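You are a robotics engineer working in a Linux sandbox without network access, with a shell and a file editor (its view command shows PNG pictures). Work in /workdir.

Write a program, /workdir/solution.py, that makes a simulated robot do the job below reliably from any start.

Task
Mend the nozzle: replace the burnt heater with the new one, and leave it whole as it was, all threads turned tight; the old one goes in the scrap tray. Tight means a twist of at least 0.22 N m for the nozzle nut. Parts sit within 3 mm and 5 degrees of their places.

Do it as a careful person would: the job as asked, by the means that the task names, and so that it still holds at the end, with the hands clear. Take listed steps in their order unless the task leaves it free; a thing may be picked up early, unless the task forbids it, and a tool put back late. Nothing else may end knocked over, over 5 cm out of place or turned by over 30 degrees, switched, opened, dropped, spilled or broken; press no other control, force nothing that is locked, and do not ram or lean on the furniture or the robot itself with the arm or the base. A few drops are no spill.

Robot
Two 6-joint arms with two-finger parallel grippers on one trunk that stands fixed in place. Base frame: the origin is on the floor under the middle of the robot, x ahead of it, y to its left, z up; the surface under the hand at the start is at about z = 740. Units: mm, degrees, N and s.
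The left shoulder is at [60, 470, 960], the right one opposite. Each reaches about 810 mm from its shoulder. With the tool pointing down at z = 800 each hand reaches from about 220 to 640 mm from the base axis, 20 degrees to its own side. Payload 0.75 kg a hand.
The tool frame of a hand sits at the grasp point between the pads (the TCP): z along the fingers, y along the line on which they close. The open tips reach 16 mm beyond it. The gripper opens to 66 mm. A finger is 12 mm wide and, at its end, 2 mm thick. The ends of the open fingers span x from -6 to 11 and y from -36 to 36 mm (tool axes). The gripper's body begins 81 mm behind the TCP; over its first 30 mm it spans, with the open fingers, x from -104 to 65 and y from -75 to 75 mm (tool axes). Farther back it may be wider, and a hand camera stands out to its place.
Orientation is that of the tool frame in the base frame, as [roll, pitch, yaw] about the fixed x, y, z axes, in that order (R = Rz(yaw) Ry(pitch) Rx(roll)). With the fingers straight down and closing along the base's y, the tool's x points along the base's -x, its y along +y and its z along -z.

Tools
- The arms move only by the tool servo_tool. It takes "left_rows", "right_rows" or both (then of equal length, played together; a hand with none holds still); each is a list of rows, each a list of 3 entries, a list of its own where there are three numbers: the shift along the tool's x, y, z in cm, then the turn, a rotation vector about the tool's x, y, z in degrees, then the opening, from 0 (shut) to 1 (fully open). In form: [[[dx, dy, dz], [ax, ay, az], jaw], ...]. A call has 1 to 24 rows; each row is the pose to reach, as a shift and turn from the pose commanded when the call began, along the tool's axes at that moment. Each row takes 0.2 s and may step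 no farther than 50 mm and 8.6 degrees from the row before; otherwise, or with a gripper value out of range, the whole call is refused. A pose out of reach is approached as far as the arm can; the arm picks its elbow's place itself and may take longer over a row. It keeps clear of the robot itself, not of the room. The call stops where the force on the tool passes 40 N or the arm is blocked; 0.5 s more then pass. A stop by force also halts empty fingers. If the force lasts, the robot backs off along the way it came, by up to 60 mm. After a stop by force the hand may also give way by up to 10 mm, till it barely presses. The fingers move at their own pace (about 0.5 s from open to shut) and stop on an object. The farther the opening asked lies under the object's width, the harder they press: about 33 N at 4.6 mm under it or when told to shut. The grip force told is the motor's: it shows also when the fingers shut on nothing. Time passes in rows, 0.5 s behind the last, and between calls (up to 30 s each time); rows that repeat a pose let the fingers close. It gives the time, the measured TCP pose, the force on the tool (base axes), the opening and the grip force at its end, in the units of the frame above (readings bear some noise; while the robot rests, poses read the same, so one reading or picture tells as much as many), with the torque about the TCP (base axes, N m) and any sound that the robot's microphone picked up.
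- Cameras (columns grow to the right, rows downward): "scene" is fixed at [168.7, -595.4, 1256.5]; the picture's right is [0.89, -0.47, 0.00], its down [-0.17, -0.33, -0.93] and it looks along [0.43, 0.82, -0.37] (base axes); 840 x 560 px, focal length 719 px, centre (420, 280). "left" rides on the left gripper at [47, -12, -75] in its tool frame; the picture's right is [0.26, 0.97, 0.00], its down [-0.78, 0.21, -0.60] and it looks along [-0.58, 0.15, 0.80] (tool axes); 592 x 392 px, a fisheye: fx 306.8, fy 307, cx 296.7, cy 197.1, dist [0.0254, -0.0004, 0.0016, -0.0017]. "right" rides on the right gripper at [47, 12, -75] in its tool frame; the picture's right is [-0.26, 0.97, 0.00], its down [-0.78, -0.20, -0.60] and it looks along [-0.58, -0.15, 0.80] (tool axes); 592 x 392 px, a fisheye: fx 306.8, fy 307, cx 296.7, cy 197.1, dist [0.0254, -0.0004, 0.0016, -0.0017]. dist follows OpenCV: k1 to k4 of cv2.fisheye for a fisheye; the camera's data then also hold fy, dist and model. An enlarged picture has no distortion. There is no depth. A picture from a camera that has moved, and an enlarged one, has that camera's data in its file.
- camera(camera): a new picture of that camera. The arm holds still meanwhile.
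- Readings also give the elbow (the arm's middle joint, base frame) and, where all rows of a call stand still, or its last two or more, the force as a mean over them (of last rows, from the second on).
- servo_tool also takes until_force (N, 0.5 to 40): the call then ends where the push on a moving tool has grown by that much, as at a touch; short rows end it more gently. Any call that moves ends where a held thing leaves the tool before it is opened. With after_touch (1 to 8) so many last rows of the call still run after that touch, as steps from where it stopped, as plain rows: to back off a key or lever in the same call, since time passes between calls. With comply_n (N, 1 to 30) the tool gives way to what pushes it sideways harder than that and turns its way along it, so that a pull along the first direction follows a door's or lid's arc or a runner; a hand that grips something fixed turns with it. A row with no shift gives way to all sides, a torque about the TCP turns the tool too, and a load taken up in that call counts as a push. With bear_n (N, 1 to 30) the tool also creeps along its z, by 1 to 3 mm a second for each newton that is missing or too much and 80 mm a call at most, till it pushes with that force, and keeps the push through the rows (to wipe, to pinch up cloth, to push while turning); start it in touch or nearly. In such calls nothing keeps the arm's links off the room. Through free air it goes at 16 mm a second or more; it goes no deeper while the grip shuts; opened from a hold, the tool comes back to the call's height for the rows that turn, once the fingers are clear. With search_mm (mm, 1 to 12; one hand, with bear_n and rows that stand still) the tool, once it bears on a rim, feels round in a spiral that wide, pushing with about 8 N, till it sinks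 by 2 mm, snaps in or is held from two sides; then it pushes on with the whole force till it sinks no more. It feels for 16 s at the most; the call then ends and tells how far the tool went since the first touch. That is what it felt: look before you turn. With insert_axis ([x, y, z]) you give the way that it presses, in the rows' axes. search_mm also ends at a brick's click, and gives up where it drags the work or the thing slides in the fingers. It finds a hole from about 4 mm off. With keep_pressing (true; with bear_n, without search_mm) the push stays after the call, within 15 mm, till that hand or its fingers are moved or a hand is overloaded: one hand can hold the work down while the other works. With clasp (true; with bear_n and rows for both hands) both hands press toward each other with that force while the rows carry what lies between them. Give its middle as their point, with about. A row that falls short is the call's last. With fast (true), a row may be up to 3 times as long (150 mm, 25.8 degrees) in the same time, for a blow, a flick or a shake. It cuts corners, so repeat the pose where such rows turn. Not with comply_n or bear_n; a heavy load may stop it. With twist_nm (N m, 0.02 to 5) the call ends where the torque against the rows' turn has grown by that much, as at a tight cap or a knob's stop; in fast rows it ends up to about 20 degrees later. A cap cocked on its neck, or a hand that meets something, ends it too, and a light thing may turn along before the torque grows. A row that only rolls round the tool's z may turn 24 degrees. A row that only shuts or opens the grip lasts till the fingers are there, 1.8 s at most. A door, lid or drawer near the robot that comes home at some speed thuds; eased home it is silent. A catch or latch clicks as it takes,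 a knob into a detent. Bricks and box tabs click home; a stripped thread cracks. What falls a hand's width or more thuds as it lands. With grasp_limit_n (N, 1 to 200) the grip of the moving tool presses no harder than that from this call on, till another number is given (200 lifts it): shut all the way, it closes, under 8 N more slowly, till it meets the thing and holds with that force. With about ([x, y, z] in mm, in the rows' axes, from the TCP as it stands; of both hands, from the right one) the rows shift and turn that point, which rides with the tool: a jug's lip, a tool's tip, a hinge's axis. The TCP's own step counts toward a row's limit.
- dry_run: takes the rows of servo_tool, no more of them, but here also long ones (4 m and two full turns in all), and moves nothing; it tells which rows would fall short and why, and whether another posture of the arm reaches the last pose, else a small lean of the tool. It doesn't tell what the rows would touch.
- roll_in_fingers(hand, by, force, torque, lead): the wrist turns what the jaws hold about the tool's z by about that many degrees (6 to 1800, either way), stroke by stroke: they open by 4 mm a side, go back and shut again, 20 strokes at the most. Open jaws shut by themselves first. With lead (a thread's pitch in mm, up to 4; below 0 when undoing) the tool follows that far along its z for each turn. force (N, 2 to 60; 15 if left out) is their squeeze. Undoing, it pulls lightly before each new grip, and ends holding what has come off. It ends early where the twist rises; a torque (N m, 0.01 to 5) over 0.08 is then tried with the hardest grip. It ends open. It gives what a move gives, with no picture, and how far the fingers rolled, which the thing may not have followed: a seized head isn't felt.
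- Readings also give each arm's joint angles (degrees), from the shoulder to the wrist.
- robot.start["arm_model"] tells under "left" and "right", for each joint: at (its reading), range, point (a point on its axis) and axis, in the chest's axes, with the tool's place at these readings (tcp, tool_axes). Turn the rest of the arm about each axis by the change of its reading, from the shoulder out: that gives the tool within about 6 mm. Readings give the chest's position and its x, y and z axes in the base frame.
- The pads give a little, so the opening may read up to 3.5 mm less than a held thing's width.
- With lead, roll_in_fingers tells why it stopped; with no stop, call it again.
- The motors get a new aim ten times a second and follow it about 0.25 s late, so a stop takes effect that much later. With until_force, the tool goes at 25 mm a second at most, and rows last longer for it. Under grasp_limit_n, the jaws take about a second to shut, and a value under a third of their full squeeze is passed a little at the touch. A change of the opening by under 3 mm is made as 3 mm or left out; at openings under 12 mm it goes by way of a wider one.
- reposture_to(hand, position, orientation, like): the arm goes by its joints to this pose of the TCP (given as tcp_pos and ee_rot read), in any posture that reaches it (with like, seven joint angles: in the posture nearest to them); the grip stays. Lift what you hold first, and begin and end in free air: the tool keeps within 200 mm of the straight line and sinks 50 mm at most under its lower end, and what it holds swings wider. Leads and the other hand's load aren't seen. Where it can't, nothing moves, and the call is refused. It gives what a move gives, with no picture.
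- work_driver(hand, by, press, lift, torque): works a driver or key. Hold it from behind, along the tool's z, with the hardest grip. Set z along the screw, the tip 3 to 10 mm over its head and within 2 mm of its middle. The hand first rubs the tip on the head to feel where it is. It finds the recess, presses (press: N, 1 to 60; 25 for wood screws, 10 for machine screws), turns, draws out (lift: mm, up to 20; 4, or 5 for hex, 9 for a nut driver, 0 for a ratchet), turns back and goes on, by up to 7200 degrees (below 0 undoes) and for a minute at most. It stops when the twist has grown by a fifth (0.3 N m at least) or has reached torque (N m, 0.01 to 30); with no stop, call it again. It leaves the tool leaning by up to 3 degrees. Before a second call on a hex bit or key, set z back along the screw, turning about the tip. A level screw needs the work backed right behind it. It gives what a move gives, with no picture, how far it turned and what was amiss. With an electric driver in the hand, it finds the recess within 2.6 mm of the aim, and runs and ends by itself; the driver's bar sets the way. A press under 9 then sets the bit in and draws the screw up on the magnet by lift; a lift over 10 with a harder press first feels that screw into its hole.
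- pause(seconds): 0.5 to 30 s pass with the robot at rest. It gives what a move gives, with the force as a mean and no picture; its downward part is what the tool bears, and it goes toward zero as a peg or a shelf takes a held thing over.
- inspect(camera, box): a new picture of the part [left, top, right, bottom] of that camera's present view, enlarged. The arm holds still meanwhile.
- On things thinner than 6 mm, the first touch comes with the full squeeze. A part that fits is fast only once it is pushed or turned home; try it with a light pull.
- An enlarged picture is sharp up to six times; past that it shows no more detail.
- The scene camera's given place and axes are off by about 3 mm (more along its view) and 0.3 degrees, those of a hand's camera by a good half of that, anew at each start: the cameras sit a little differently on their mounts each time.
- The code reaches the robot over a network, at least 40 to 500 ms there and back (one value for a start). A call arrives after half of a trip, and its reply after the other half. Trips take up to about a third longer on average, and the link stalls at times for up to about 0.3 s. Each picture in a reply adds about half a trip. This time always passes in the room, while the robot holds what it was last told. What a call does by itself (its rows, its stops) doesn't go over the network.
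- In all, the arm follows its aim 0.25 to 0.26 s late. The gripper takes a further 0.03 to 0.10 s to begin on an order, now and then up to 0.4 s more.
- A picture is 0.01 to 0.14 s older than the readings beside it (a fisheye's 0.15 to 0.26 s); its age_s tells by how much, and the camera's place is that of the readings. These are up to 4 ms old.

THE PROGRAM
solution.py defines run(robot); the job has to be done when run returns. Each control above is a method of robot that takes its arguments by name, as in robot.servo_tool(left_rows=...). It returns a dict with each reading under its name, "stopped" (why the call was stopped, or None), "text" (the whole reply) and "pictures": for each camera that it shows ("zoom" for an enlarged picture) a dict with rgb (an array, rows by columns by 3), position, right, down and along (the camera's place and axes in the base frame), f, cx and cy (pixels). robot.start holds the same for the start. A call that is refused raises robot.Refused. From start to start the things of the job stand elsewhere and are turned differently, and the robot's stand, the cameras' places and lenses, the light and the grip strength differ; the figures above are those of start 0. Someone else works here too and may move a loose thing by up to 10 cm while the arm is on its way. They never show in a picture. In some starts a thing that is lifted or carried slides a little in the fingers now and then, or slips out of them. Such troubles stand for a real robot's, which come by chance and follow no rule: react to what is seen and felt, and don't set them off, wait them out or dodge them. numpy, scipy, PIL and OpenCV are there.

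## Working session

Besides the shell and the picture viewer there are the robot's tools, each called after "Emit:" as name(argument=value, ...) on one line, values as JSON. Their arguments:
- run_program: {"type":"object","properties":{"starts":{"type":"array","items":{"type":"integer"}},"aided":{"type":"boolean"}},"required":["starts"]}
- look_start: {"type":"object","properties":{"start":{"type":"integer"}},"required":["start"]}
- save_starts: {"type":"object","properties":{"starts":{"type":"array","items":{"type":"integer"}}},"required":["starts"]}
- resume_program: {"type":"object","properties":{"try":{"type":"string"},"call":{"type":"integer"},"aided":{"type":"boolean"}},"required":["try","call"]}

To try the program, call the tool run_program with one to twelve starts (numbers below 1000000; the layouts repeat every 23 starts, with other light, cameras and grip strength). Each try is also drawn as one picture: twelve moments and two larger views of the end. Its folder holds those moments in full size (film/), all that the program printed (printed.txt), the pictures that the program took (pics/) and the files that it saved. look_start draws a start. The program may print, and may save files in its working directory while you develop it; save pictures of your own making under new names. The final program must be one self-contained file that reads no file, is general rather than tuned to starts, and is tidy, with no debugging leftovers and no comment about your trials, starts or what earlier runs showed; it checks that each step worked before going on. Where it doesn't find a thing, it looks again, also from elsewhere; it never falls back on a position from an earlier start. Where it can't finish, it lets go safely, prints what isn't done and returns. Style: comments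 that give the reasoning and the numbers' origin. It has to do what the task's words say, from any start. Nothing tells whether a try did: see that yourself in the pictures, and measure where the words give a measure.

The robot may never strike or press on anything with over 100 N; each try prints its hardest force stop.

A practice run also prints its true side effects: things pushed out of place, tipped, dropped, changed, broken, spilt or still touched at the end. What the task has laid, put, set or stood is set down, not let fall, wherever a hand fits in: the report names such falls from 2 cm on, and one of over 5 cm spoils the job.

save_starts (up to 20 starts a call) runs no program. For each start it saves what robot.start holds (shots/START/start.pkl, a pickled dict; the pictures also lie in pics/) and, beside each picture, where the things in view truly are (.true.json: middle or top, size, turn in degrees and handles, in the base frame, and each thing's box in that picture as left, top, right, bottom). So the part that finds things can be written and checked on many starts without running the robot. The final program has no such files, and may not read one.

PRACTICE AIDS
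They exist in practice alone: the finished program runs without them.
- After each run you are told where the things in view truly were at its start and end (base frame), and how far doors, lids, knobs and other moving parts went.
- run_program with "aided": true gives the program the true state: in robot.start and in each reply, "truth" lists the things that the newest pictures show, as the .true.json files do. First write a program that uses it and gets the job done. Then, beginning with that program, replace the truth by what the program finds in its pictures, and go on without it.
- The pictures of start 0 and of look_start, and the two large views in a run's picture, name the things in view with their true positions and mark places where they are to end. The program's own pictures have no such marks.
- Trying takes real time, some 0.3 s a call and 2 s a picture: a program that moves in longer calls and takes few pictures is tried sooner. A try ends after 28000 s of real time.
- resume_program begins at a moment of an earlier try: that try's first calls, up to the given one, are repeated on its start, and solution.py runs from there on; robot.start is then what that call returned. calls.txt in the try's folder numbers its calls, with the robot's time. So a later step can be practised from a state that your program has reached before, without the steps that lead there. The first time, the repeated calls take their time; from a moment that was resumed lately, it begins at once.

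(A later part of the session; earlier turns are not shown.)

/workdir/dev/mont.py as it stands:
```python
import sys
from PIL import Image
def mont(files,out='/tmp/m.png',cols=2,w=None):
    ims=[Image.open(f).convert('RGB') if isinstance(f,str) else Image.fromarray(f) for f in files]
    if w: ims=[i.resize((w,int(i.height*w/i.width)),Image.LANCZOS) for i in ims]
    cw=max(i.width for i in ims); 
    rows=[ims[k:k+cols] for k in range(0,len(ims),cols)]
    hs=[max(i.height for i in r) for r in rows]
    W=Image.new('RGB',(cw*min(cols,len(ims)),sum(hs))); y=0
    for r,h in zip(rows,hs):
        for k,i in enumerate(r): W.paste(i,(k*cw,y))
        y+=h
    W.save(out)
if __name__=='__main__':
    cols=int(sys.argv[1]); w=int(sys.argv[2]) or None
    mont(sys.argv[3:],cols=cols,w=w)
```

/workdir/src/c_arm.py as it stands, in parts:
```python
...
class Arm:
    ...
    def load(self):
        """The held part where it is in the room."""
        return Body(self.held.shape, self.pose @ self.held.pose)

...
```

View /tmp/m.png

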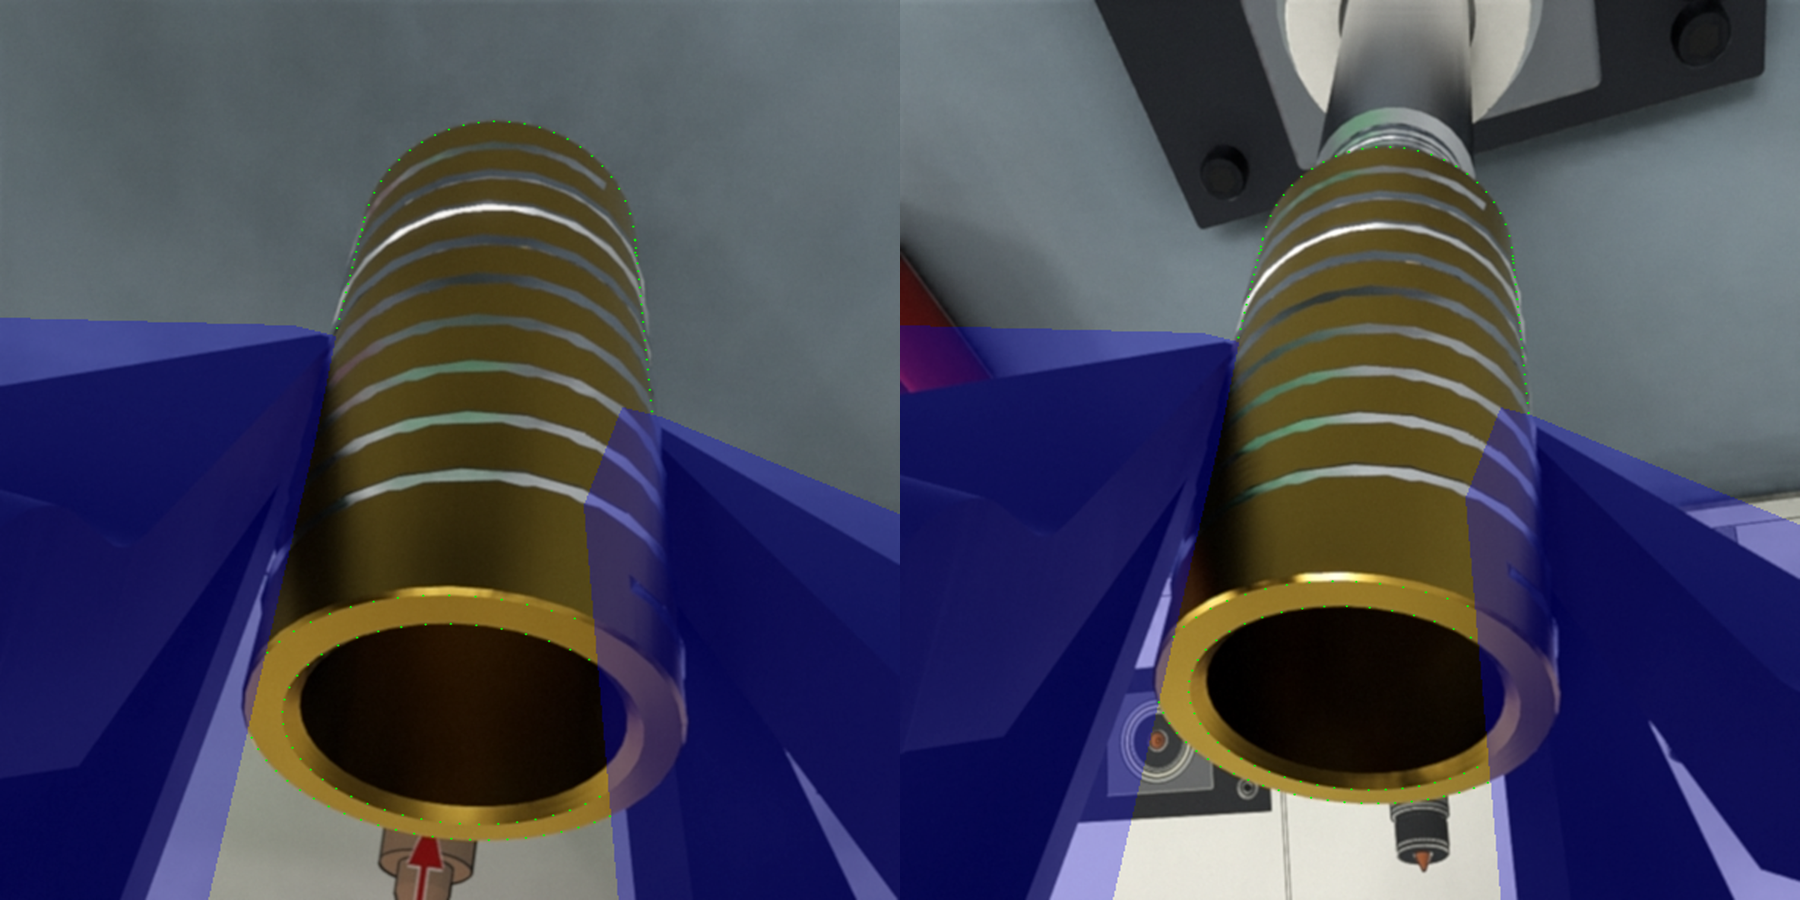

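```bash
cd /workdir && export OMP_NUM_THREADS=1 OPENBLAS_NUM_THREADS=1 && python3 - <<'EOF'
import pickle,numpy as np,json,glob
np.set_printoptions(precision=2,suppress=True,linewidth=190)
for n in range(20):
    s=pickle.load(open(f'shots/{n}/start.pkl','rb')); p=s['pictures']['scene']
    t=json.load(open(glob.glob(f'shots/{n}/pics/*scene*.true.json')[0]))['things']
    d={x['name']:x.get('centre') for x in t}
    print(n,np.round(p['position']),np.array(p['along']),round(p['f']),'L',np.round(s['left_tcp_pos']),'R',np.round(s['right_tcp_pos']),'noz',d.get('cover tube'),'h',d.get('new heater'),'tray',d.get('scrap tray'))
EOF
python3 dev/mont.py 3 630 shots/{1,2,7,8,13,17}/pics/*scene.png; cat runs/008_start0/log.txt | cut -c1-230 | sed -n 1,66p
```

```text
0 [ 169. -595. 1256.] [ 0.43  0.82 -0.37] 719 L [ 396.  330. 1045.] R [ 289.  -25. 1044.] noz [490.0, 200.0, 825.0] h [617.0, 241.0, 771.0] tray [560.0, -40.0, 757.0]
1 [  285. -1082.  1259.] [ 0.23  0.93 -0.28] 769 L [ 311.  171. 1096.] R [ 274.  -96. 1103.] noz [490.0, 100.0, 825.0] h [613.0, 209.0, 771.0] tray None
2 [ 207.  562. 1233.] [ 0.37 -0.86 -0.35] 737 L [ 285.   50. 1044.] R [ 294. -197. 1097.] noz [490.0, -100.0, 825.0] h [553.0, 41.0, 771.0] tray None
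3 [ 132. -721. 1157.] [ 0.4   0.88 -0.26] 728 L [ 316.  160. 1046.] R [ 277.  -89. 1080.] noz [490.0, 100.0, 825.0] h [639.0, 149.0, 771.0] tray [560.0, -140.0, 757.0]
4 [ 112. -561. 1135.] [ 0.45  0.85 -0.27] 765 L [ 299.  292. 1109.] R [ 289.  -25. 1044.] noz [490.0, 200.0, 825.0] h [616.0, 153.0, 771.0] tray [560.0, -40.0, 757.0]
5 [ 175. -750. 1196.] [ 0.35  0.89 -0.3 ] 730 L [ 292.  202. 1143.] R [ 283.  -64. 1044.] noz [490.0, 100.0, 825.0] h [456.0, 222.0, 771.0] tray [560.0, -140.0, 757.0]
6 [  180. -1041.  1281.] [ 0.27  0.92 -0.3 ] 769 L [ 357.  219. 1069.] R [ 282.  -68. 1102.] noz [490.0, 100.0, 825.0] h [499.0, 280.0, 771.0] tray None
7 [-223.  248. 1208.] [ 0.82 -0.5  -0.29] 769 L [ 290.   19. 1043.] R [ 330. -258. 1104.] noz [490.0, -150.0, 825.0] h [529.0, 98.0, 771.0] tray [560.0, -390.0, 757.0]
8 [ 167. -877. 1265.] [ 0.34  0.84 -0.43] 769 L [ 281.   73. 1090.] R [ 402. -261. 1046.] noz [490.0, -100.0, 825.0] h [475.0, 111.0, 771.0] tray [560.0, -340.0, 757.0]
9 [ 175. -735. 1093.] [ 0.34  0.92 -0.21] 762 L [ 308.  177. 1115.] R [ 341.  -96. 1045.] noz [490.0, 100.0, 825.0] h [448.0, 272.0, 771.0] tray [560.0, -140.0, 757.0]
10 [ 532. -765. 1178.] [-0.02  0.95 -0.3 ] 672 L [ 354.  223. 1045.] R [ 285.  -49. 1044.] noz [540.0, 150.0, 825.0] h [447.0, 72.0, 771.0] tray [610.0, -90.0, 757.0]
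11 [ 469.  848. 1147.] [-0.02 -0.97 -0.24] 719 L [ 293.  199. 1133.] R [ 340. -100. 1044.] noz [490.0, 100.0, 825.0] h [422.0, 222.0, 771.0] tray [560.0, -140.0, 757.0]
12 [ 340.  968. 1197.] [ 0.23 -0.92 -0.31] 769 L [ 400.  308. 1083.] R [ 289.  -12. 1044.] noz [490.0, 200.0, 825.0] h [588.0, 108.0, 771.0] tray [560.0, -40.0, 757.0]
13 [ 167. -657. 1306.] [ 0.45  0.78 -0.43] 715 L [ 360.  213. 1045.] R [ 279.  -77. 1068.] noz [490.0, 100.0, 825.0] h [638.0, 84.0, 771.0] tray [560.0, -140.0, 757.0]
14 [ 269.  897. 1233.] [ 0.19 -0.93 -0.31] 730 L [ 304.  182. 1116.] R [ 282.  -68. 1097.] noz [490.0, 100.0, 825.0] h [322.0, 102.0, 771.0] tray None
15 [ 161. -790. 1095.] [ 0.3   0.93 -0.19] 760 L [ 392.  261. 1046.] R [ 278.  -83. 1090.] noz [490.0, 100.0, 825.0] h [392.0, 104.0, 771.0] tray [560.0, -140.0, 757.0]
16 [ 179.  857. 1232.] [ 0.42 -0.84 -0.33] 769 L [ 422.  375. 1070.] R [ 285.  -50. 1044.] noz [490.0, 200.0, 825.0] h [575.0, 250.0, 771.0] tray [560.0, -40.0, 757.0]
17 [  -95. -1152.  1183.] [ 0.49  0.85 -0.2 ] 769 L [ 284.   54. 1044.] R [ 303. -183. 1086.] noz [490.0, -100.0, 825.0] h [617.0, 81.0, 771.0] tray None
18 [-374. -633. 1162.] [ 0.72  0.67 -0.19] 769 L [ 369.  332. 1093.] R [ 290.  -13. 1044.] noz [490.0, 200.0, 825.0] h [602.0, 165.0, 771.0] tray [560.0, -40.0, 757.0]
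19 [-147. -392. 1154.] [ 0.74  0.62 -0.25] 769 L [ 286.  210. 1136.] R [ 288.  -34. 1043.] noz [490.0, 200.0, 825.0] h [587.0, 114.0, 771.0] tray [560.0, -40.0, 757.0]
[0s #1] fit f001 find_nozzle<survey nozzle 0.65 [485.11 205.58 739.77] axis [0.02 0.  ]
[0s #1] fit f002 find_standing<survey scrap tray 0.50 [558.32 -32.33 739.9 ] axis [ 0. -0.]
[0s #1] fit f003 find_standing<survey new heater 0.62 [609.26 242.01 739.97] axis [ 0. -0.]
[6s #2]   follow rest 15 - at [ 286.8 -279.4 1054.8] miss [ 3.68 -0.3  -4.9 ] q [ 0.28  1.39 -0.44 -0.5   0.05  0.11] lag [ 0.15 -0.36  0.06 -0.47 -0.25  0.01]
[10s #3]   follow view_nozzle 14 - at [421.2 244.9 955.6] miss [ 0.04  0.35 -0.6 ] q [ 0.09  0.1  -0.03 -0.11  0.03  0.03] lag [-0.04  0.55  0.47 -0.22 -0.27  0.28]
[10s #4] fit f004 sight<calibrate nozzle 0.69 [490.26 199.26 739.57] axis [0.39 1.3 ]
[10s #4]   corrected by [-6.38  2.12  0.94] [ 1.32  0.32 -3.11] error [-6.38  2.12  0.94] [ 1.32  0.32 -3.11]
[10s #5] fit f005 sight<calibrate nozzle 0.68 [485.4  205.12 739.72] axis [ 0.19 -0.04]
[10s #5]   corrected by [-1.15 -0.01  0.03] [ 0.07 -0.18  0.  ] error [-7.53  2.11  0.97] [ 1.39  0.15 -3.11]
[16s #6]   follow at_nut 12 - at [484.74 206.09 924.67] miss [ 0.58 -0.24  0.33] q [-0.03 -0.04  0.    0.01 -0.17  0.13] lag [ 0.15  0.51  0.48 -0.2  -0.44 -0.08]
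[16s #7] fit f006 sight<calibrate nozzle 0.71 [485.45 207.23 739.73] axis [-0.1  -0.29]
[16s #7]   corrected by [ 0.36 -0.61  0.27] [-0.3  -0.07  0.24] error [-7.17  1.51  1.25] [ 1.09  0.07 -2.86]
[18s #8]   follow at_nut 6 - at [486.12 205.97 884.25] miss [-0.65 -0.88  0.75] q [-0.03 -0.36  0.49 -0.19 -0.38  0.14] lag [-0.09  0.15  0.97 -0.08 -0.82  0.42]
[19s #9]   follow at_nut 1 - at [484.22 206.38 884.05] miss [ 1.17 -0.21  0.95] q [-0.03  0.22 -0.57  0.01  0.41 -0.33] lag [-0.12 -1.68  0.38 -0.29 -0.19 -0.05]
[21s #10]   follow at_nut 1 - at [484.43 205.58 884.45] miss [0.58 0.36 0.55] q [ 0.04  0.19 -0.45  0.01  0.41 -0.26] lag [-0.08  0.45 -0.86 -0.29  0.36 -0.27]
[21s #11] fit f007 sight<calibrate nozzle 0.69 [484.93 205.9  740.32] axis [-0.   -0.06]
[21s #11]   corrected by [ 0.25 -0.06 -0.32] [-0.05 -0.03 -0.09] error [-6.92  1.45  0.93] [ 1.04  0.04 -2.95]
[22s #12]   follow at_nut 2 - at [483.91 205.5  878.73] miss [0.98 0.71 1.27] q [ 0.09 -0.17  0.05 -0.02 -0.29  0.33] lag [ 0.23  0.28  0.2  -0.37 -0.29  0.06]
[24s #13]   follow at_nut 1 - at [485.1  206.29 878.93] miss [ 0.39 -0.6   1.07] q [-0.14 -0.21  0.16  0.18 -0.26 -0.46] lag [ 0.1  -1.89  0.37 -0.17 -0.55 -0.  ]
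[25s #14]   follow at_nut 1 - at [486.2  205.09 880.53] miss [-1.18 -0.17 -0.53] q [-0.03  0.    0.1   0.04  0.19  0.27] lag [-0.13 -1.88  0.46 -0.01 -0.36  0.1 ]
[26s #15]   follow at_nut 1 - at [485.   205.79 881.03] miss [ 0.21 -0.13 -1.03] q [ 0.    0.17 -0.1  -0.05  0.01  0.14] lag [-0.13 -1.72  0.37 -0.11  0.14  0.28]
[34s #19] NOTE stroke 0 [ -0.81   0.52 142.33] 33.30 0.04
[42s #23] NOTE stroke 1 [ -1.01   1.11 144.33] 33.30 0.05
[51s #27] NOTE stroke 2 [ -1.21   1.01 146.53] 33.30 0.00
[60s #31] NOTE stroke 3 [ -1.42   1.71 148.53] 33.30 0.06
[69s #35] NOTE stroke 4 [ -0.71   0.62 150.13] 33.30 0.01
[70s #36]   follow unscrew 2 T at [484.5  205.7  895.03] miss [-0.35  0.37  1.1 ] q [ 0.01 -0.17  0.07  0.09  0.05  0.48] lag [-0.06 -2.05 -0.62 -0.15  0.19  0.01]
[70s #36] NOTE pull 4.90
[72s #37]   follow press 3 T at [484.4  206.29 889.93] miss [ 0.05 -0.08 -1.8 ] q [ 0.01  0.22 -0.03 -0.04 -0.05  0.32] lag [-0.07  0.39  0.34 -0.07 -0.4   0.47]
[77s #41]   follow unscrew 3 - at [486.   205.   938.03] miss [-1.38  0.32 -1.9 ] q [ 0.03  0.14  0.13  0.01  0.22 -0.97] lag [ 0.02 -1.75 -0.56 -0.2   0.36 -0.12]
[81s #42]   follow spots 15 - at [ 305.12  316.62 1043.53] miss [ 1.48  0.76 -3.53] q [ 0.15  0.91 -0.23 -0.01  0.2  -0.14] lag [ 0.22 -0.84  0.2  -0.27  0.5   0.07]
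[81s #43] NOTE bring nozzle nut tilt 15 to [357.73 284.78 740.  ]
[85s #44]   follow take 13 - at [470.59 215.69 959.43] miss [-1.75 -0.94 -0.99] q [-0.05 -0.35  0.75 -0.17 -0.52 -0.4 ] lag [-0.1   0.35  0.95 -0.19 -0.66 -0.17]
[85s #45] fit f008 sight<calibrate nozzle 0.66 [484.84 203.5  739.51] axis [0.09 0.49]
[85s #45]   corrected by [-0.16  0.15  0.56] [ 0.47  0.18 -0.08] error [-7.08  1.59  1.49] [ 1.5   0.24 -3.03]
[88s #46]   follow take 7 - at [484.32 208.69 884.49] miss [ 2.31 -2.24  1.51] q [-0.22  0.18 -0.58 -0.1   0.22  0.17] lag [-0.02  0.53  0.36 -0.39 -0.38 -0.  ]
[89s #47]   follow take 1 - at [485.14 205.41 886.09] miss [-0.12  0.13 -0.09] q [ 0.08 -0.11  0.24 -0.21 -0.31  0.54] lag [-0.13  0.42 -0.36 -0.55 -0.16  0.36]
[93s #49]   follow take 5 T at [484.25 205.32 920.89] miss [0.92 1.17 8.7 ] q [ 0.18 -0.77 -0.4  -0.15  0.46  0.36] lag [-0.13 -1.85 -0.76 -0.24  0.3  -0.01]
[93s #50] fit f009 measure_load<measure_load nozzle nut 0.71 [484.02 205.63 900.35] axis [-0.46  0.25]
[93s #50]   held [ 0.7   0.19 -0.72] axis [-13.41   0.06] was [0.14 0.13 0.06] [-14.82   0.06] opening 33.00
[98s #51]   follow stand 21 - at [359.65 283.22 790.69] miss [-1.63  0.58 -0.23] q [ 0.13 -0.08  0.14 -0.37  0.19  0.48] lag [ 0.    0.34  0.62 -0.43 -0.35  0.31]
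[98s #52] fit f010 measure_load<measure_load nozzle nut 0.80 [358.76 283.74 770.49] axis [ 0.81 -0.01]
[98s #52]   held [ 0.45  0.13 -0.69] axis [-14.54   0.02] was [ 0.7   0.19 -0.72] [-13.41   0.06] opening 33.00
[100s #53]   follow stand 3 - at [358.63 285.7  773.79] miss [ 0.31 -1.08 -1.34] q [-0.11  0.3  -0.15 -0.25 -0.07  0.19] lag [-0.11  0.64  0.47 -0.31 -0.42  0.39]
[102s #54]   follow press 6 T at [362.53 283.3  759.69] miss [-4.27 -1.12 -6.24] q [ 0.02  0.86  0.25 -0.97 -0.42  0.47] lag [-0.08  1.5  -0.09 -1.03 -0.84  0.67]
[107s #57]   follow let_go 7 - at [344.18 283.14 831.49] miss [-1.29 -0.26  1.08] q [-0.04 -0.31  0.12 -0.25  0.31  0.12] lag [-0.14 -1.29  0.58 -0.59  0.2   0.56]
[107s #58] fit f011 sight<stand nozzle nut 0.72 [362.46 283.11 741.44] axis [-0.65 -0.35]
[112s #59]   follow spots 22 - at [ 305.76  316.73 1038.99] miss [1.   0.33 1.01] q [ 0.12  0.23 -0.43 -0.1   0.3  -0.38] lag [ 0.16  0.66 -0.75 -0.44  0.5   0.17]
[112s #60] NOTE bring cover tube tilt 15 to [317.73 364.78 740.  ]
[116s #61]   follow take 15 - at [467.56 214.43 915.29] miss [0.17 1.78 1.15] q [ 0.16 -0.1  -0.07  0.15  0.09 -0.  ] lag [ 0.09  0.56  0.28 -0.17 -0.03 -0.1 ]
[116s #62] fit f012 sight<calibrate nozzle 0.71 [485.09 206.57 740.25] axis [-0.03 -0.05]
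[116s #62]   corrected by [ 0.55 -0.62 -0.25] [-0.06  0.   -0.09] error [-6.53  0.98  1.25] [ 1.45  0.24 -3.13]
[119s #63]   follow take 7 - at [487.26 206.47 844.95] miss [-1.36 -1.92 -0.95] q [-0.26 -0.21  0.63  0.14 -0.6  -0.1 ] lag [-0.02  0.35 -0.16  0.14 -0.62 -0.29]
[120s #64]   follow take 1 - at [486.76 206.57 842.85] miss [-0.88 -1.74  1.15] q [-0.18 -0.21  0.09 -0.04  0.23  0.09] lag [-0.3  -1.56  0.68  0.1  -0.37 -0.1 ]
[122s #65]   follow take 1 - at [483.19 205.6  842.25] miss [1.64 1.02 1.75] q [ 0.16 -0.13 -0.05 -0.16 -0.3   0.23] lag [-0.12 -1.69  0.63 -0.02 -0.19  0.04]
[123s #66]   follow take 1 - at [485.48 204.79 843.35] miss [-0.73  0.48  0.65] q [ 0.11 -0.09 -0.03 -0.19  0.32  0.19] lag [ 0.18 -1.79 -0.17 -0.32 -0.2   0.3 ]
[128s #68]   follow take 14 T at [485.18 205.19 956.65] miss [ 1.91 -0.22  4.6 ] q [-0.03 -0.15 -0.58  0.02  0.22 -0.32] lag [ 0.12 -1.87 -0.75  0.02  0.19 -0.22]
[128s #69] fit f013 measure_load<measure_load cover tube 0.67 [483.39 206.64 907.01] axis [-0.35 -0.13]
[128s #69]   held [ 1.99 -0.17 -2.96] axis [-14.72  -0.16] was [ 0.54  0.47 -0.82] [-15.21   0.1 ] opening 38.00
[133s #70]   follow stand 21 - at [320.02 365.46 820.55] miss [ 0.38 -0.01 -0.9 ] q [ 0.02  0.34 -0.25 -0.2   0.18  0.44] lag [ 0.21  0.47  0.37 -0.19 -0.02  0.44]
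[133s #71] fit f014 measure_load<measure_load cover tube 0.59 [317.8  365.01 770.56] axis [-0.1   0.28]
[133s #71]   held [ 1.63  0.03 -2.48] axis [-14.86  -0.1 ] was [ 1.99 -0.17 -2.96] [-14.72  -0.16] opening 38.00
[135s #72]   follow stand 3 - at [320.52 364.77 802.05] miss [-0.66  0.04 -0.02] q [-0.17 -0.09  0.2   0.85 -0.09 -0.99] lag [-0.23  0.39  0.57  0.79 -0.11 -0.79]
[137s #73]   follow press 5 T at [323.92 363.86 788.65] miss [-4.15 -0.41 -5.62] q [-0.02  0.99  0.24 -0.23 -0.32 -0.1 ] lag [-0.23  1.38  0.81  0.11 -0.42 -0.5 ]
[142s #76]   follow let_go 7 - at [305.04 360.96 863.75] miss [-1.16  0.06 -2.76] q [ 0.18  0.87 -0.5  -0.88  0.83  0.62] lag [-0.06 -0.79 -0.69 -0.82  0.84  0.65]
[142s #77] fit f015 sight<stand cover tube 0.54 [321.41 362.42 741.49] axis [-0.3  -0.03]
```

View /tmp/m.png

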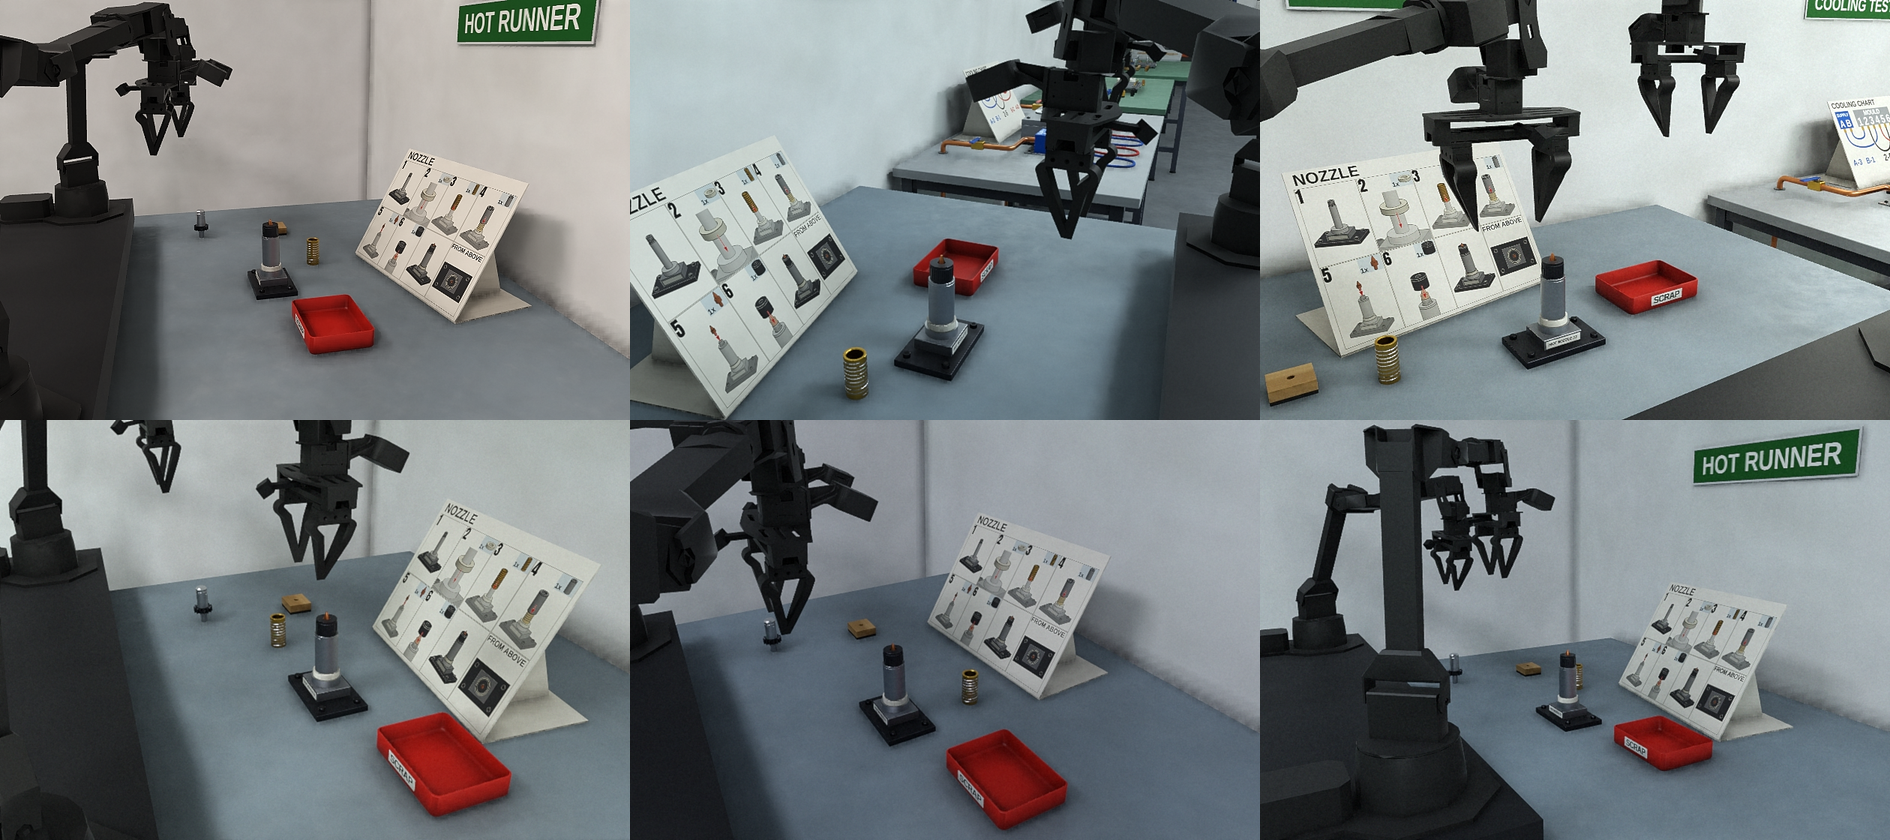

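```bash
cd /workdir && python3 dev/mont.py 4 480 runs/008_start0/f0{23,24,26,27,28,32,33,35,36,41,42,44}.jpg; cut -c1-230 runs/008_start0/log.txt | sed -n 84,200p
```

```text
[173s #93]   follow take 17 - at [591.92 242.91 868.02] miss [-2.4   0.77 -8.61] q [-0.05  0.76  0.14  0.41  0.14  0.28] lag [ 0.11  0.41  0.19  0.35 -0.12 -0.12]
[173s #94] fit f020 sight<take new heater 0.35 [616.94 245.25 733.14] axis [1.44 0.09]
[176s #95]   follow take 8 - at [617.36 244.89 778.32] miss [0.54 0.71 1.8 ] q [ 0.06 -0.1  -0.15  0.    0.17  0.28] lag [ 0.18  0.3  -0.51 -0.1   0.    0.29]
[179s #97]   follow take 4 T at [614.96 246.28 798.42] miss [ 3.07 -0.38  9.9 ] q [-0.06 -0.97  0.1   0.1  -0.27 -0.03] lag [ 0.08 -2.61 -0.4   0.01  0.03 -0.15]
[179s #98] fit f021 measure_load<measure_load new heater 0.59 [610.82 247.12 761.  ] axis [-0.89 -0.49]
[179s #98]   held [  3.11  -0.14 -10.42] axis [-11.5   -0.67] was [-1.1   0.53 -1.59] [-14.92  -0.05] opening 29.70
[184s #99]   follow thread_on 21 - at [448.84 229.68 956.72] miss [-1.34 -1.31 -0.31] q [-0.05 -0.15  0.27 -0.3   0.01  0.03] lag [-0.03 -1.79  0.39 -0.4   0.01  0.32]
[184s #100] fit f022 measure_load<measure_load new heater 0.58 [443.95 233.35 917.77] axis [ 1.91 -1.48]
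[184s #100]   held [ 3.11  0.04 -8.89] axis [-14.02  -0.58] was [  3.11  -0.14 -10.42] [-11.5   -0.67] opening 29.70
[184s #101] fit f023 sight<calibrate nozzle 0.79 [485.87 205.04 739.55] axis [-0.07 -0.15]
[184s #101]   corrected by [-1.02  0.5   0.42] [-0.17 -0.02  0.26] error [-7.79  0.87  1.35] [ 1.59  0.09 -2.98]
[187s #102]   follow thread_on 6 - at [488.04 205.54 941.25] miss [ 2.67 -1.66  0.88] q [-0.14 -0.01 -0.03 -0.15 -0.75 -0.68] lag [-0.17  0.22 -0.4   0.04 -0.71 -0.16]
[188s #103]   follow thread_on 1 - at [490.06 201.37 941.35] miss [-1.25  0.85  0.78] q [ 0.12 -0.13  0.01 -0.08  0.37  0.09] lag [-0.04  0.1  -0.36 -0.42 -0.23  0.09]
[190s #104]   follow thread_on 1 - at [490.16 201.87 941.65] miss [-1.07  0.37  0.48] q [-0.07 -0.14  0.09  0.32  0.2  -0.28] lag [ 0.08 -1.93 -0.28 -0.02  0.33 -0.28]
[191s #105]   follow thread_on 1 - at [489.44 204.45 941.45] miss [ 0.9  -1.46  0.68] q [ 0.03  0.03 -0.14 -0.58 -0.06  0.16] lag [-0.05 -1.9   0.24 -0.41  0.24  0.25]
[191s #106] fit f024 sight<calibrate nozzle 0.66 [484.22 205.87 740.27] axis [-0.13  0.02]
[191s #106]   corrected by [ 1.34  0.41 -0.29] [-0.05  0.12  0.02] error [-6.45  1.28  1.06] [ 1.53  0.21 -2.96]
[193s #107]   follow thread_on 5 - at [490.32 202.2  916.86] miss [-1.03 -0.   -1.23] q [ 0.06  0.02  0.18 -0.19  0.03  0.33] lag [ 0.03  0.18  0.42 -0.5  -0.14  0.34]
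[194s #108]   follow thread_on 1 - at [489.62 202.61 914.46] miss [-0.22  0.03  1.17] q [ 0.04 -0.1  -0.07 -0.11  0.2   0.07] lag [ 0.17  0.06  0.35 -0.45  0.03  0.52]
[194s #109] fit f025 measure_load<measure_load new heater 0.59 [485.28 205.32 875.35] axis [-0.03 -0.04]
[194s #109]   held [ 3.24 -0.06 -9.05] axis [-14.01  -0.52] was [ 3.11  0.04 -8.89] [-14.02  -0.58] opening 29.70
[194s #110] fit f026 sight<calibrate nozzle 0.66 [485.23 205.59 739.73] axis [ 0.04 -0.  ]
[194s #110]   corrected by [-0.2  -0.13  0.27] [ 0.02 -0.04 -0.02] error [-6.65  1.15  1.33] [ 1.55  0.17 -2.98]
[196s #111]   follow thread_on 1 - at [489.17 203.1  911.53] miss [ 0.57 -0.05  1.97] q [-0.07 -0.16 -0.1   0.2   0.02 -0.5 ] lag [ 0.1   0.02  0.25 -0.14 -0.12 -0.03]
[197s #112]   follow thread_on 1 - at [490.16 203.59 912.53] miss [-0.01 -1.01  0.97] q [-0.07 -0.1  -0.03 -0.14  0.07 -0.4 ] lag [-0.08 -2.07 -0.49 -0.1  -0.07 -0.2 ]
[198s #113]   follow thread_on 1 - at [490.07 202.7  915.23] miss [-0.4  -0.19 -1.73] q [ 0.02  0.19 -0.01 -0.12  0.09  0.25] lag [-0.06 -1.88 -0.47 -0.33  0.35  0.04]
[199s #114]   follow thread_on 1 - at [489.67 202.7  913.63] miss [-0.06  0.02 -0.13] q [ 0.01 -0.14  0.29 -0.04 -0.39  0.02] lag [-0.07 -0.07 -0.17 -0.37 -0.09  0.46]
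[201s #115]   follow press 3 T at [490.68 201.6  906.13] miss [-1.49  0.42 -3.63] q [ 0.08  0.18  0.37 -0.09 -0.19  0.1 ] lag [-0.01  0.12  0.61 -0.41 -0.46  0.48]
[201s #115] NOTE down 123.50 3.63
[203s #116]   follow press 4 T at [490.67 202.59 892.93] miss [-0.96 -0.42 -4.43] q [-0.    0.46  0.04 -0.14  0.05 -0.15] lag [ 0.06  0.4   0.28 -0.46 -0.22  0.15]
[203s #116] NOTE down 109.50 4.43
[206s #117]   follow press 10 T at [490.27 202.99 846.13] miss [-0.41 -0.55 -3.13] q [-0.05  0.32  0.09 -0.05 -0.23  0.35] lag [ 0.02  0.25  0.33 -0.35 -0.5   0.36]
[206s #117] NOTE down 64.00 3.13
[208s #118]   follow press 6 T at [490.37 202.99 830.53] miss [-0.5  -0.6  -6.53] q [-0.02  0.66  0.23 -0.19 -0.74  0.01] lag [-0.08  0.6   0.47 -0.52 -1.01  0.43]
[208s #118] NOTE seat -0.47
[212s #121]   follow let_go 7 - at [477.06 211.89 908.03] miss [-2.15 -0.03 -4.51] q [-0.    0.48 -0.02  0.02  0.54 -0.23] lag [ 0.06 -1.47 -0.51 -0.07  0.45 -0.17]
[212s #122] fit f027 sight<calibrate nozzle 0.67 [485.67 205.64 740.22] axis [-0.06 -0.04]
[212s #122]   corrected by [-0.36 -0.11 -0.21] [-0.07  0.03 -0.17] error [-7.    1.04  1.12] [ 1.48  0.2  -3.16]
[212s #123] fit f028 sight<thread_on new heater 0.56 [484.54 205.57 794.21] axis [-0.47  0.15]
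[212s #123] NOTE sits [-0.57 -0.01 54.21] 0.56
[212s #123] NOTE bring cover tube tilt 15 to [485.11 205.58 792.  ]
[217s #124]   follow take 16 - at [304.36 359.26 867.12] miss [-2.24 -0.4  -2.67] q [ 0.11  0.34  0.18 -0.61  0.02  1.03] lag [ 0.17  0.51  0.41 -0.67  0.02  0.86]
[217s #125] fit f029 sight<take cover tube 0.51 [321.   362.77 741.13] axis [-0.28 -0.07]
[220s #126]   follow take 7 - at [321.52 362.93 793.62] miss [-0.63 -0.53 -0.49] q [-0.12  0.04  0.12  0.17 -0.11 -0.55] lag [ 0.05  0.55 -0.3   0.11 -0.11 -0.35]
[223s #128]   follow take 4 T at [322.62 362.93 823.12] miss [0.09 0.04 0.5 ] q [-0.05 -0.01 -0.18 -0.09  0.39  0.16] lag [-0.05 -1.29 -0.48 -0.35  0.64  0.43]
[223s #129] fit f030 measure_load<measure_load cover tube 0.57 [321.61 362.94 772.98] axis [-3.46 -1.11]
[223s #129]   held [ 3.84 -0.65 -2.51] axis [-11.98  -0.72] was [ 0.9  -0.13  0.26] [-15.03   0.07] opening 37.60
[228s #130]   follow thread_on 21 - at [443.91 231.59 964.92] miss [3.   0.3  4.41] q [-0.02 -0.04 -0.73  0.14  0.13 -0.33] lag [-0.1   0.52 -1.03 -0.11  0.38 -0.06]
[228s #131] fit f031 measure_load<measure_load cover tube 0.60 [440.33 233.53 914.55] axis [ 0.71 -0.41]
[228s #131]   held [ 3.57 -0.56 -2.07] axis [-12.16  -0.75] was [ 3.84 -0.65 -2.51] [-11.98  -0.72] opening 37.60
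[228s #132] fit f032 sight<calibrate nozzle 0.48 [485.29 197.22 739.07] axis [ 0.2 -0. ]
[228s #132]   corrected by [-5.26  6.42  0.78] [ 0.1  -0.17  0.19] error [-12.28   7.45   1.9 ] [ 1.59  0.03 -2.97]
[231s #133]   follow thread_on 7 - at [489.55 204.59 951.  ] miss [-0.37 -0.99  2.72] q [-0.09 -0.47  0.29 -0.06 -0.24 -0.05] lag [-0.19  0.05 -0.51  0.08  0.06 -0.25]
[232s #134]   follow thread_on 1 - at [489.08 203.8  949.3 ] miss [-0.38 -0.04  4.42] q [ 0.04 -0.47 -0.05 -0.11  0.21  0.18] lag [-0.15 -2.    0.19 -0.27  0.04 -0.03]
[234s #135]   follow thread_on 1 - at [488.99 203.31 954.  ] miss [-0.57  0.43 -0.28] q [ 0.02 -0.04  0.11  0.08  0.03  0.08] lag [ 0.04 -2.05 -0.43 -0.19  0.19 -0.12]
[234s #136] fit f033 sight<calibrate nozzle 0.35 [486.12 213.45 740.98] axis [-0.05  0.05]
[234s #136]   corrected by [ 3.55 -7.29 -0.99] [0.02 0.07 0.04] error [-8.62  0.21  0.91] [ 1.61  0.1  -2.92]
[236s #137]   follow thread_on 7 - at [488.59 203.73 912.91] miss [-0.01  0.28 -3.19] q [ 0.02  0.32  0.08  0.04 -0.2   0.13] lag [ 0.05  0.11  0.33 -0.13 -0.2   0.08]
[237s #138]   follow thread_on 1 - at [488.09 203.93 910.31] miss [ 0.52  0.38 -0.59] q [ 0.03  0.25 -0.33  0.05  0.28  0.12] lag [ 0.06  0.37 -0.   -0.12  0.07  0.07]
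[239s #139]   follow thread_on 1 - at [488.09 204.23 907.31] miss [0.68 0.12 2.41] q [-0.01 -0.09 -0.33  0.08  0.31  0.07] lag [ 0.04  0.28 -0.88  0.18  0.54  0.02]
[240s #140]   follow thread_on 1 - at [489.38 203.82 909.31] miss [-0.63 -0.23  0.41] q [-0.02 -0.15  0.17 -0.03 -0.03  0.04] lag [ 0.04 -1.95 -0.63  0.15  0.27 -0.02]
[240s #141] fit f034 measure_load<measure_load cover tube 0.68 [485.7  205.43 857.78] axis [ 2.58 -0.89]
[240s #141]   held [ 1.62 -0.15 -0.67] axis [-14.77  -0.14] was [ 3.57 -0.56 -2.07] [-12.16  -0.75] opening 37.60
[240s #142] fit f035 sight<calibrate nozzle 0.60 [483.65 206.04 739.62] axis [0.04 0.06]
[240s #142]   corrected by [1.48 0.15 0.38] [ 0.07 -0.   -0.14] error [-7.14  0.36  1.3 ] [ 1.68  0.1  -3.06]
[242s #143]   follow thread_on 5 - at [487.72 205.46 908.4 ] miss [-0.54 -1.15  0.36] q [-0.04 -0.2   0.27 -0.29 -0.21 -0.03] lag [-0.18 -2.15  0.41 -0.13 -0.22 -0.25]
[244s #144]   follow thread_on 1 - at [486.63 205.17 908.7 ] miss [ 0.24 -0.31  0.06] q [ 0.03 -0.03  0.06 -0.22 -0.15  0.09] lag [-0.15 -2.18  0.47 -0.46 -0.38 -0.13]
[245s #145]   follow thread_on 1 - at [486.73 204.88 909.  ] miss [-0.01 -0.11 -0.24] q [ 0.03  0.23 -0.4  -0.12  0.56  0.4 ] lag [ 0.07 -1.92  0.07 -0.46  0.18  0.18]
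[246s #146]   follow press 3 T at [488.73 203.08 907.3 ] miss [-2.66  0.36 -9.54] q [ 0.02  0.75  0.53  0.08 -0.29  0.28] lag [ 0.08  0.84  0.6  -0.23 -0.29  0.23]
[246s #146] NOTE down 106.00 9.54
[248s #147]   follow press 5 T at [488.73 203.48 888.7 ] miss [-2.45  0.02 -4.94] q [-0.01  0.38  0.24  0.04  0.18  0.46] lag [ 0.05  0.47  0.31 -0.22  0.18  0.41]
[248s #147] NOTE down 92.00 4.94
[251s #148]   follow press 7 T at [488.63 203.38 866.7 ] miss [ -2.41   0.16 -10.94] q [ 0.05  0.96  0.55 -0.11 -0.74 -0.13] lag [ 0.11  1.06  0.62 -0.45 -0.74 -0.18]
[251s #148] NOTE down 64.00 10.94
[253s #149]   follow press 8 T at [492.83 201.18 858.6 ] miss [ -7.14  -0.19 -21.84] q [-0.03  1.99  0.82  0.03 -0.52  0.15] lag [ 0.04  2.09  0.89 -0.3  -0.52 -0.01]
[253s #149] NOTE seat 14.84
[258s #152]   follow let_go 7 - at [474.73 212.38 938.2 ] miss [-0.57 -0.56 -7.11] q [-0.09  0.72  0.18  0.07 -0.2  -0.03] lag [-0.02 -1.45 -0.49 -0.03  0.1  -0.25]
[258s #153] fit f036 sight<calibrate nozzle 0.57 [485.03 205.11 740.08] axis [ 0.08 -0.14]
[258s #153]   corrected by [-0.67  0.72 -0.11] [-0.07 -0.14 -0.1 ] error [-7.8   1.08  1.19] [ 1.61 -0.05 -3.16]
[258s #154] fit f037 sight<thread_on cover tube 0.23 [482.62 207.15 796.24] axis [ 0.82 -0.65]
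[258s #154] NOTE sits [-2.49  1.57 56.24] 0.23
[258s #154] NOTE bring nozzle nut tilt 15 to [485.11 205.58 865.  ]
[262s #155]   follow take 14 - at [345.22 287.73 834.99] miss [-1.65  0.08 -1.54] q [-0.04  0.18  0.05  0.1   0.27 -0.22] lag [-0.22  0.64  0.21  0.07  0.17 -0.46]
[262s #156] fit f038 sight<take nozzle nut 0.64 [362.57 282.64 741.06] axis [-1.04  0.07]
[265s #157]   follow take 7 - at [362.74 282.94 762.19] miss [-0.33 -0.53 -0.12] q [-0.14 -0.06  0.28  0.95 -0.46 -1.1 ] lag [-0.14  0.58 -0.18  1.02 -0.46 -1.5 ]
[268s #159]   follow take 4 T at [365.11 284.2  792.19] miss [ 0.44 -0.9   0.4 ] q [ 0.   -0.05 -0.04 -0.72 -0.07  0.58] lag [-0.11 -1.44 -0.21 -0.66 -0.06  0.53]
[268s #160] fit f039 measure_load<measure_load nozzle nut 0.78 [363.24 285.18 771.63] axis [-0.61 -0.4 ]
[268s #160]   held [ 2.33  0.08 -1.01] axis [-15.88   0.22] was [ 0.47 -0.42 -0.01] [-14.7    0.04] opening 33.30
[272s #161]   follow thread_on 14 - at [442.75 232.44 934.79] miss [ 2.68 -0.53  4.88] q [-0.05 -0.18 -0.63 -0.06  0.22 -0.18] lag [-0.05  0.4  -0.81  0.    0.22 -0.23]
[272s #162] fit f040 measure_load<measure_load nozzle nut 0.72 [440.85 233.74 914.1 ] axis [-0.5  -0.16]
[272s #162]   held [ 2.49  0.09 -0.8 ] axis [-14.86   0.02] was [ 2.33  0.08 -1.01] [-15.88   0.22] opening 33.30
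[272s #163] fit f041 sight<calibrate nozzle 0.76 [485.43 205.59 740.04] axis [-0.26  0.2 ]
[272s #163]   corrected by [ 0.84 -0.37  0.24] [0.03 0.33 0.09] error [-6.96  0.71  1.43] [ 1.64  0.28 -3.07]
[275s #164]   follow thread_on 6 - at [488.07 203.98 924.03] miss [-0.74 -0.3  -0.17] q [ 0.11 -0.19  0.36 -0.45 -0.27  0.23] lag [ 0.1   0.22 -0.44 -0.42 -0.05  0.02]
[276s #165]   follow thread_on 1 - at [488.47 203.98 922.43] miss [-1.08 -0.51  1.43] q [-0.02 -0.17 -0.05 -0.09  0.43 -0.01] lag [ 0.08 -1.74  0.18 -0.43 -0.06  0.01]
[277s #166]   follow thread_on 1 - at [487.67 203.69 923.23] miss [-0.56  0.17  0.63] q [ 0.01 -0.08 -0.02  0.02  0.22 -0.04] lag [-0.23 -1.82 -0.49 -0.32  0.38 -0.02]
[277s #167] fit f042 sight<calibrate nozzle 0.59 [484.98 205.73 740.23] axis [-0.1  -0.06]
[277s #167]   corrected by [ 0.36  0.26 -0.24] [-0.1   0.05 -0.13] error [-6.6   0.97  1.19] [ 1.54  0.33 -3.2 ]
[279s #168]   follow thread_on 3 - at [487.22 204.12 909.59] miss [ 0.05  0.04 -3.23] q [-0.03  0.38 -0.02  0.11 -0.1  -0.04] lag [-0.26  0.47  0.15  0.14 -0.1  -0.42]
[280s #169]   follow thread_on 1 - at [487.51 204.31 906.49] miss [-0.1  -0.28 -0.13] q [ 0.09  0.07 -0.12 -0.38  0.19  0.27] lag [-0.17  0.54  0.05 -0.24  0.1  -0.1 ]
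[280s #170] fit f043 measure_load<measure_load nozzle nut 0.70 [485.38 205.68 885.65] axis [-0.3  -0.31]
[280s #170]   held [ 2.5   0.07 -0.82] axis [-14.84  -0.09] was [ 2.49  0.09 -0.8 ] [-14.86   0.02] opening 33.30
[280s #171] fit f044 sight<calibrate nozzle 0.65 [485.08 205.78 739.47] axis [-0.1  -0.01]
[280s #171]   corrected by [0.36 0.02 0.53] [-0.06  0.08 -0.08] error [-6.24  0.99  1.72] [ 1.47  0.41 -3.29]
[282s #172]   follow thread_on 1 - at [488.03 203.94 907.12] miss [-0.72 -0.23 -2.77] q [-0.06  0.18  0.23  0.1  -0.2  -0.15] lag [ 0.06  0.73  0.39 -0.24 -0.2  -0.17]
[283s #173]   follow thread_on 1 - at [488.13 203.84 906.92] miss [-0.86 -0.2  -2.57] q [-0.05  0.2   0.15  0.09 -0.03 -0.14] lag [-0.25  0.92  0.53  0.08 -0.24 -0.16]
[284s #174]   follow thread_on 1 - at [488.33 203.74 905.82] miss [-1.08 -0.22 -1.47] q [ 0.04  0.07  0.14 -0.22  0.09 -0.16] lag [-0.2   0.99  0.67 -0.14 -0.12 -0.17]
[285s #175]   follow thread_on 1 - at [488.23 203.84 905.72] miss [-0.94 -0.25 -1.37] q [ 0.05  0.09  0.08 -0.26  0.13  0.36] lag [ 0.11  1.01  0.75 -0.57  0.31  0.35]
[287s #176]   follow press 3 T at [490.93 202.34 903.62] miss [ -4.03  -0.41 -10.27] q [ 0.03  0.85  0.43 -0.23  0.23  0.29] lag [ 0.12  1.84  1.18 -0.57  0.05  0.14]
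[287s #176] NOTE down 132.50 10.27
[288s #177]   follow press 2 T at [490.03 202.84 903.42] miss [-3.   -0.35 -5.57] q [-0.01  0.52  0.06 -0.09  0.63  0.27] lag [ 0.1   1.51  0.81 -0.43  0.93  0.22]
[288s #177] NOTE down 137.00 5.57
[291s #178]   follow press 7 T at [492.83 201.54 902.32] miss [ -6.06  -0.74 -23.47] q [-0.13  2.19  0.71  0.17 -0.17  0.06] lag [-0.02  3.18  1.46 -0.14 -0.34 -0.12]
[291s #178] NOTE seat 16.47
[295s #181]   follow let_go 7 - at [472.32 215.53 970.02] miss [ 1.63 -0.74  4.17] q [-0.03 -0.29 -0.23 -0.18 -0.18  0.08] lag [ 0.08 -1.67 -0.43 -0.27  0.12 -0.1 ]
[295s #182] fit f045 sight<calibrate nozzle 0.38 [488.69 204.43 741.16] axis [ 2.31 -1.27]
[295s #182]   corrected by [-14.16  -1.64  -2.28] [ 0.14 -2.63  0.46] error [-20.39  -0.68  -0.57] [ 1.69 -2.22 -2.79]
```

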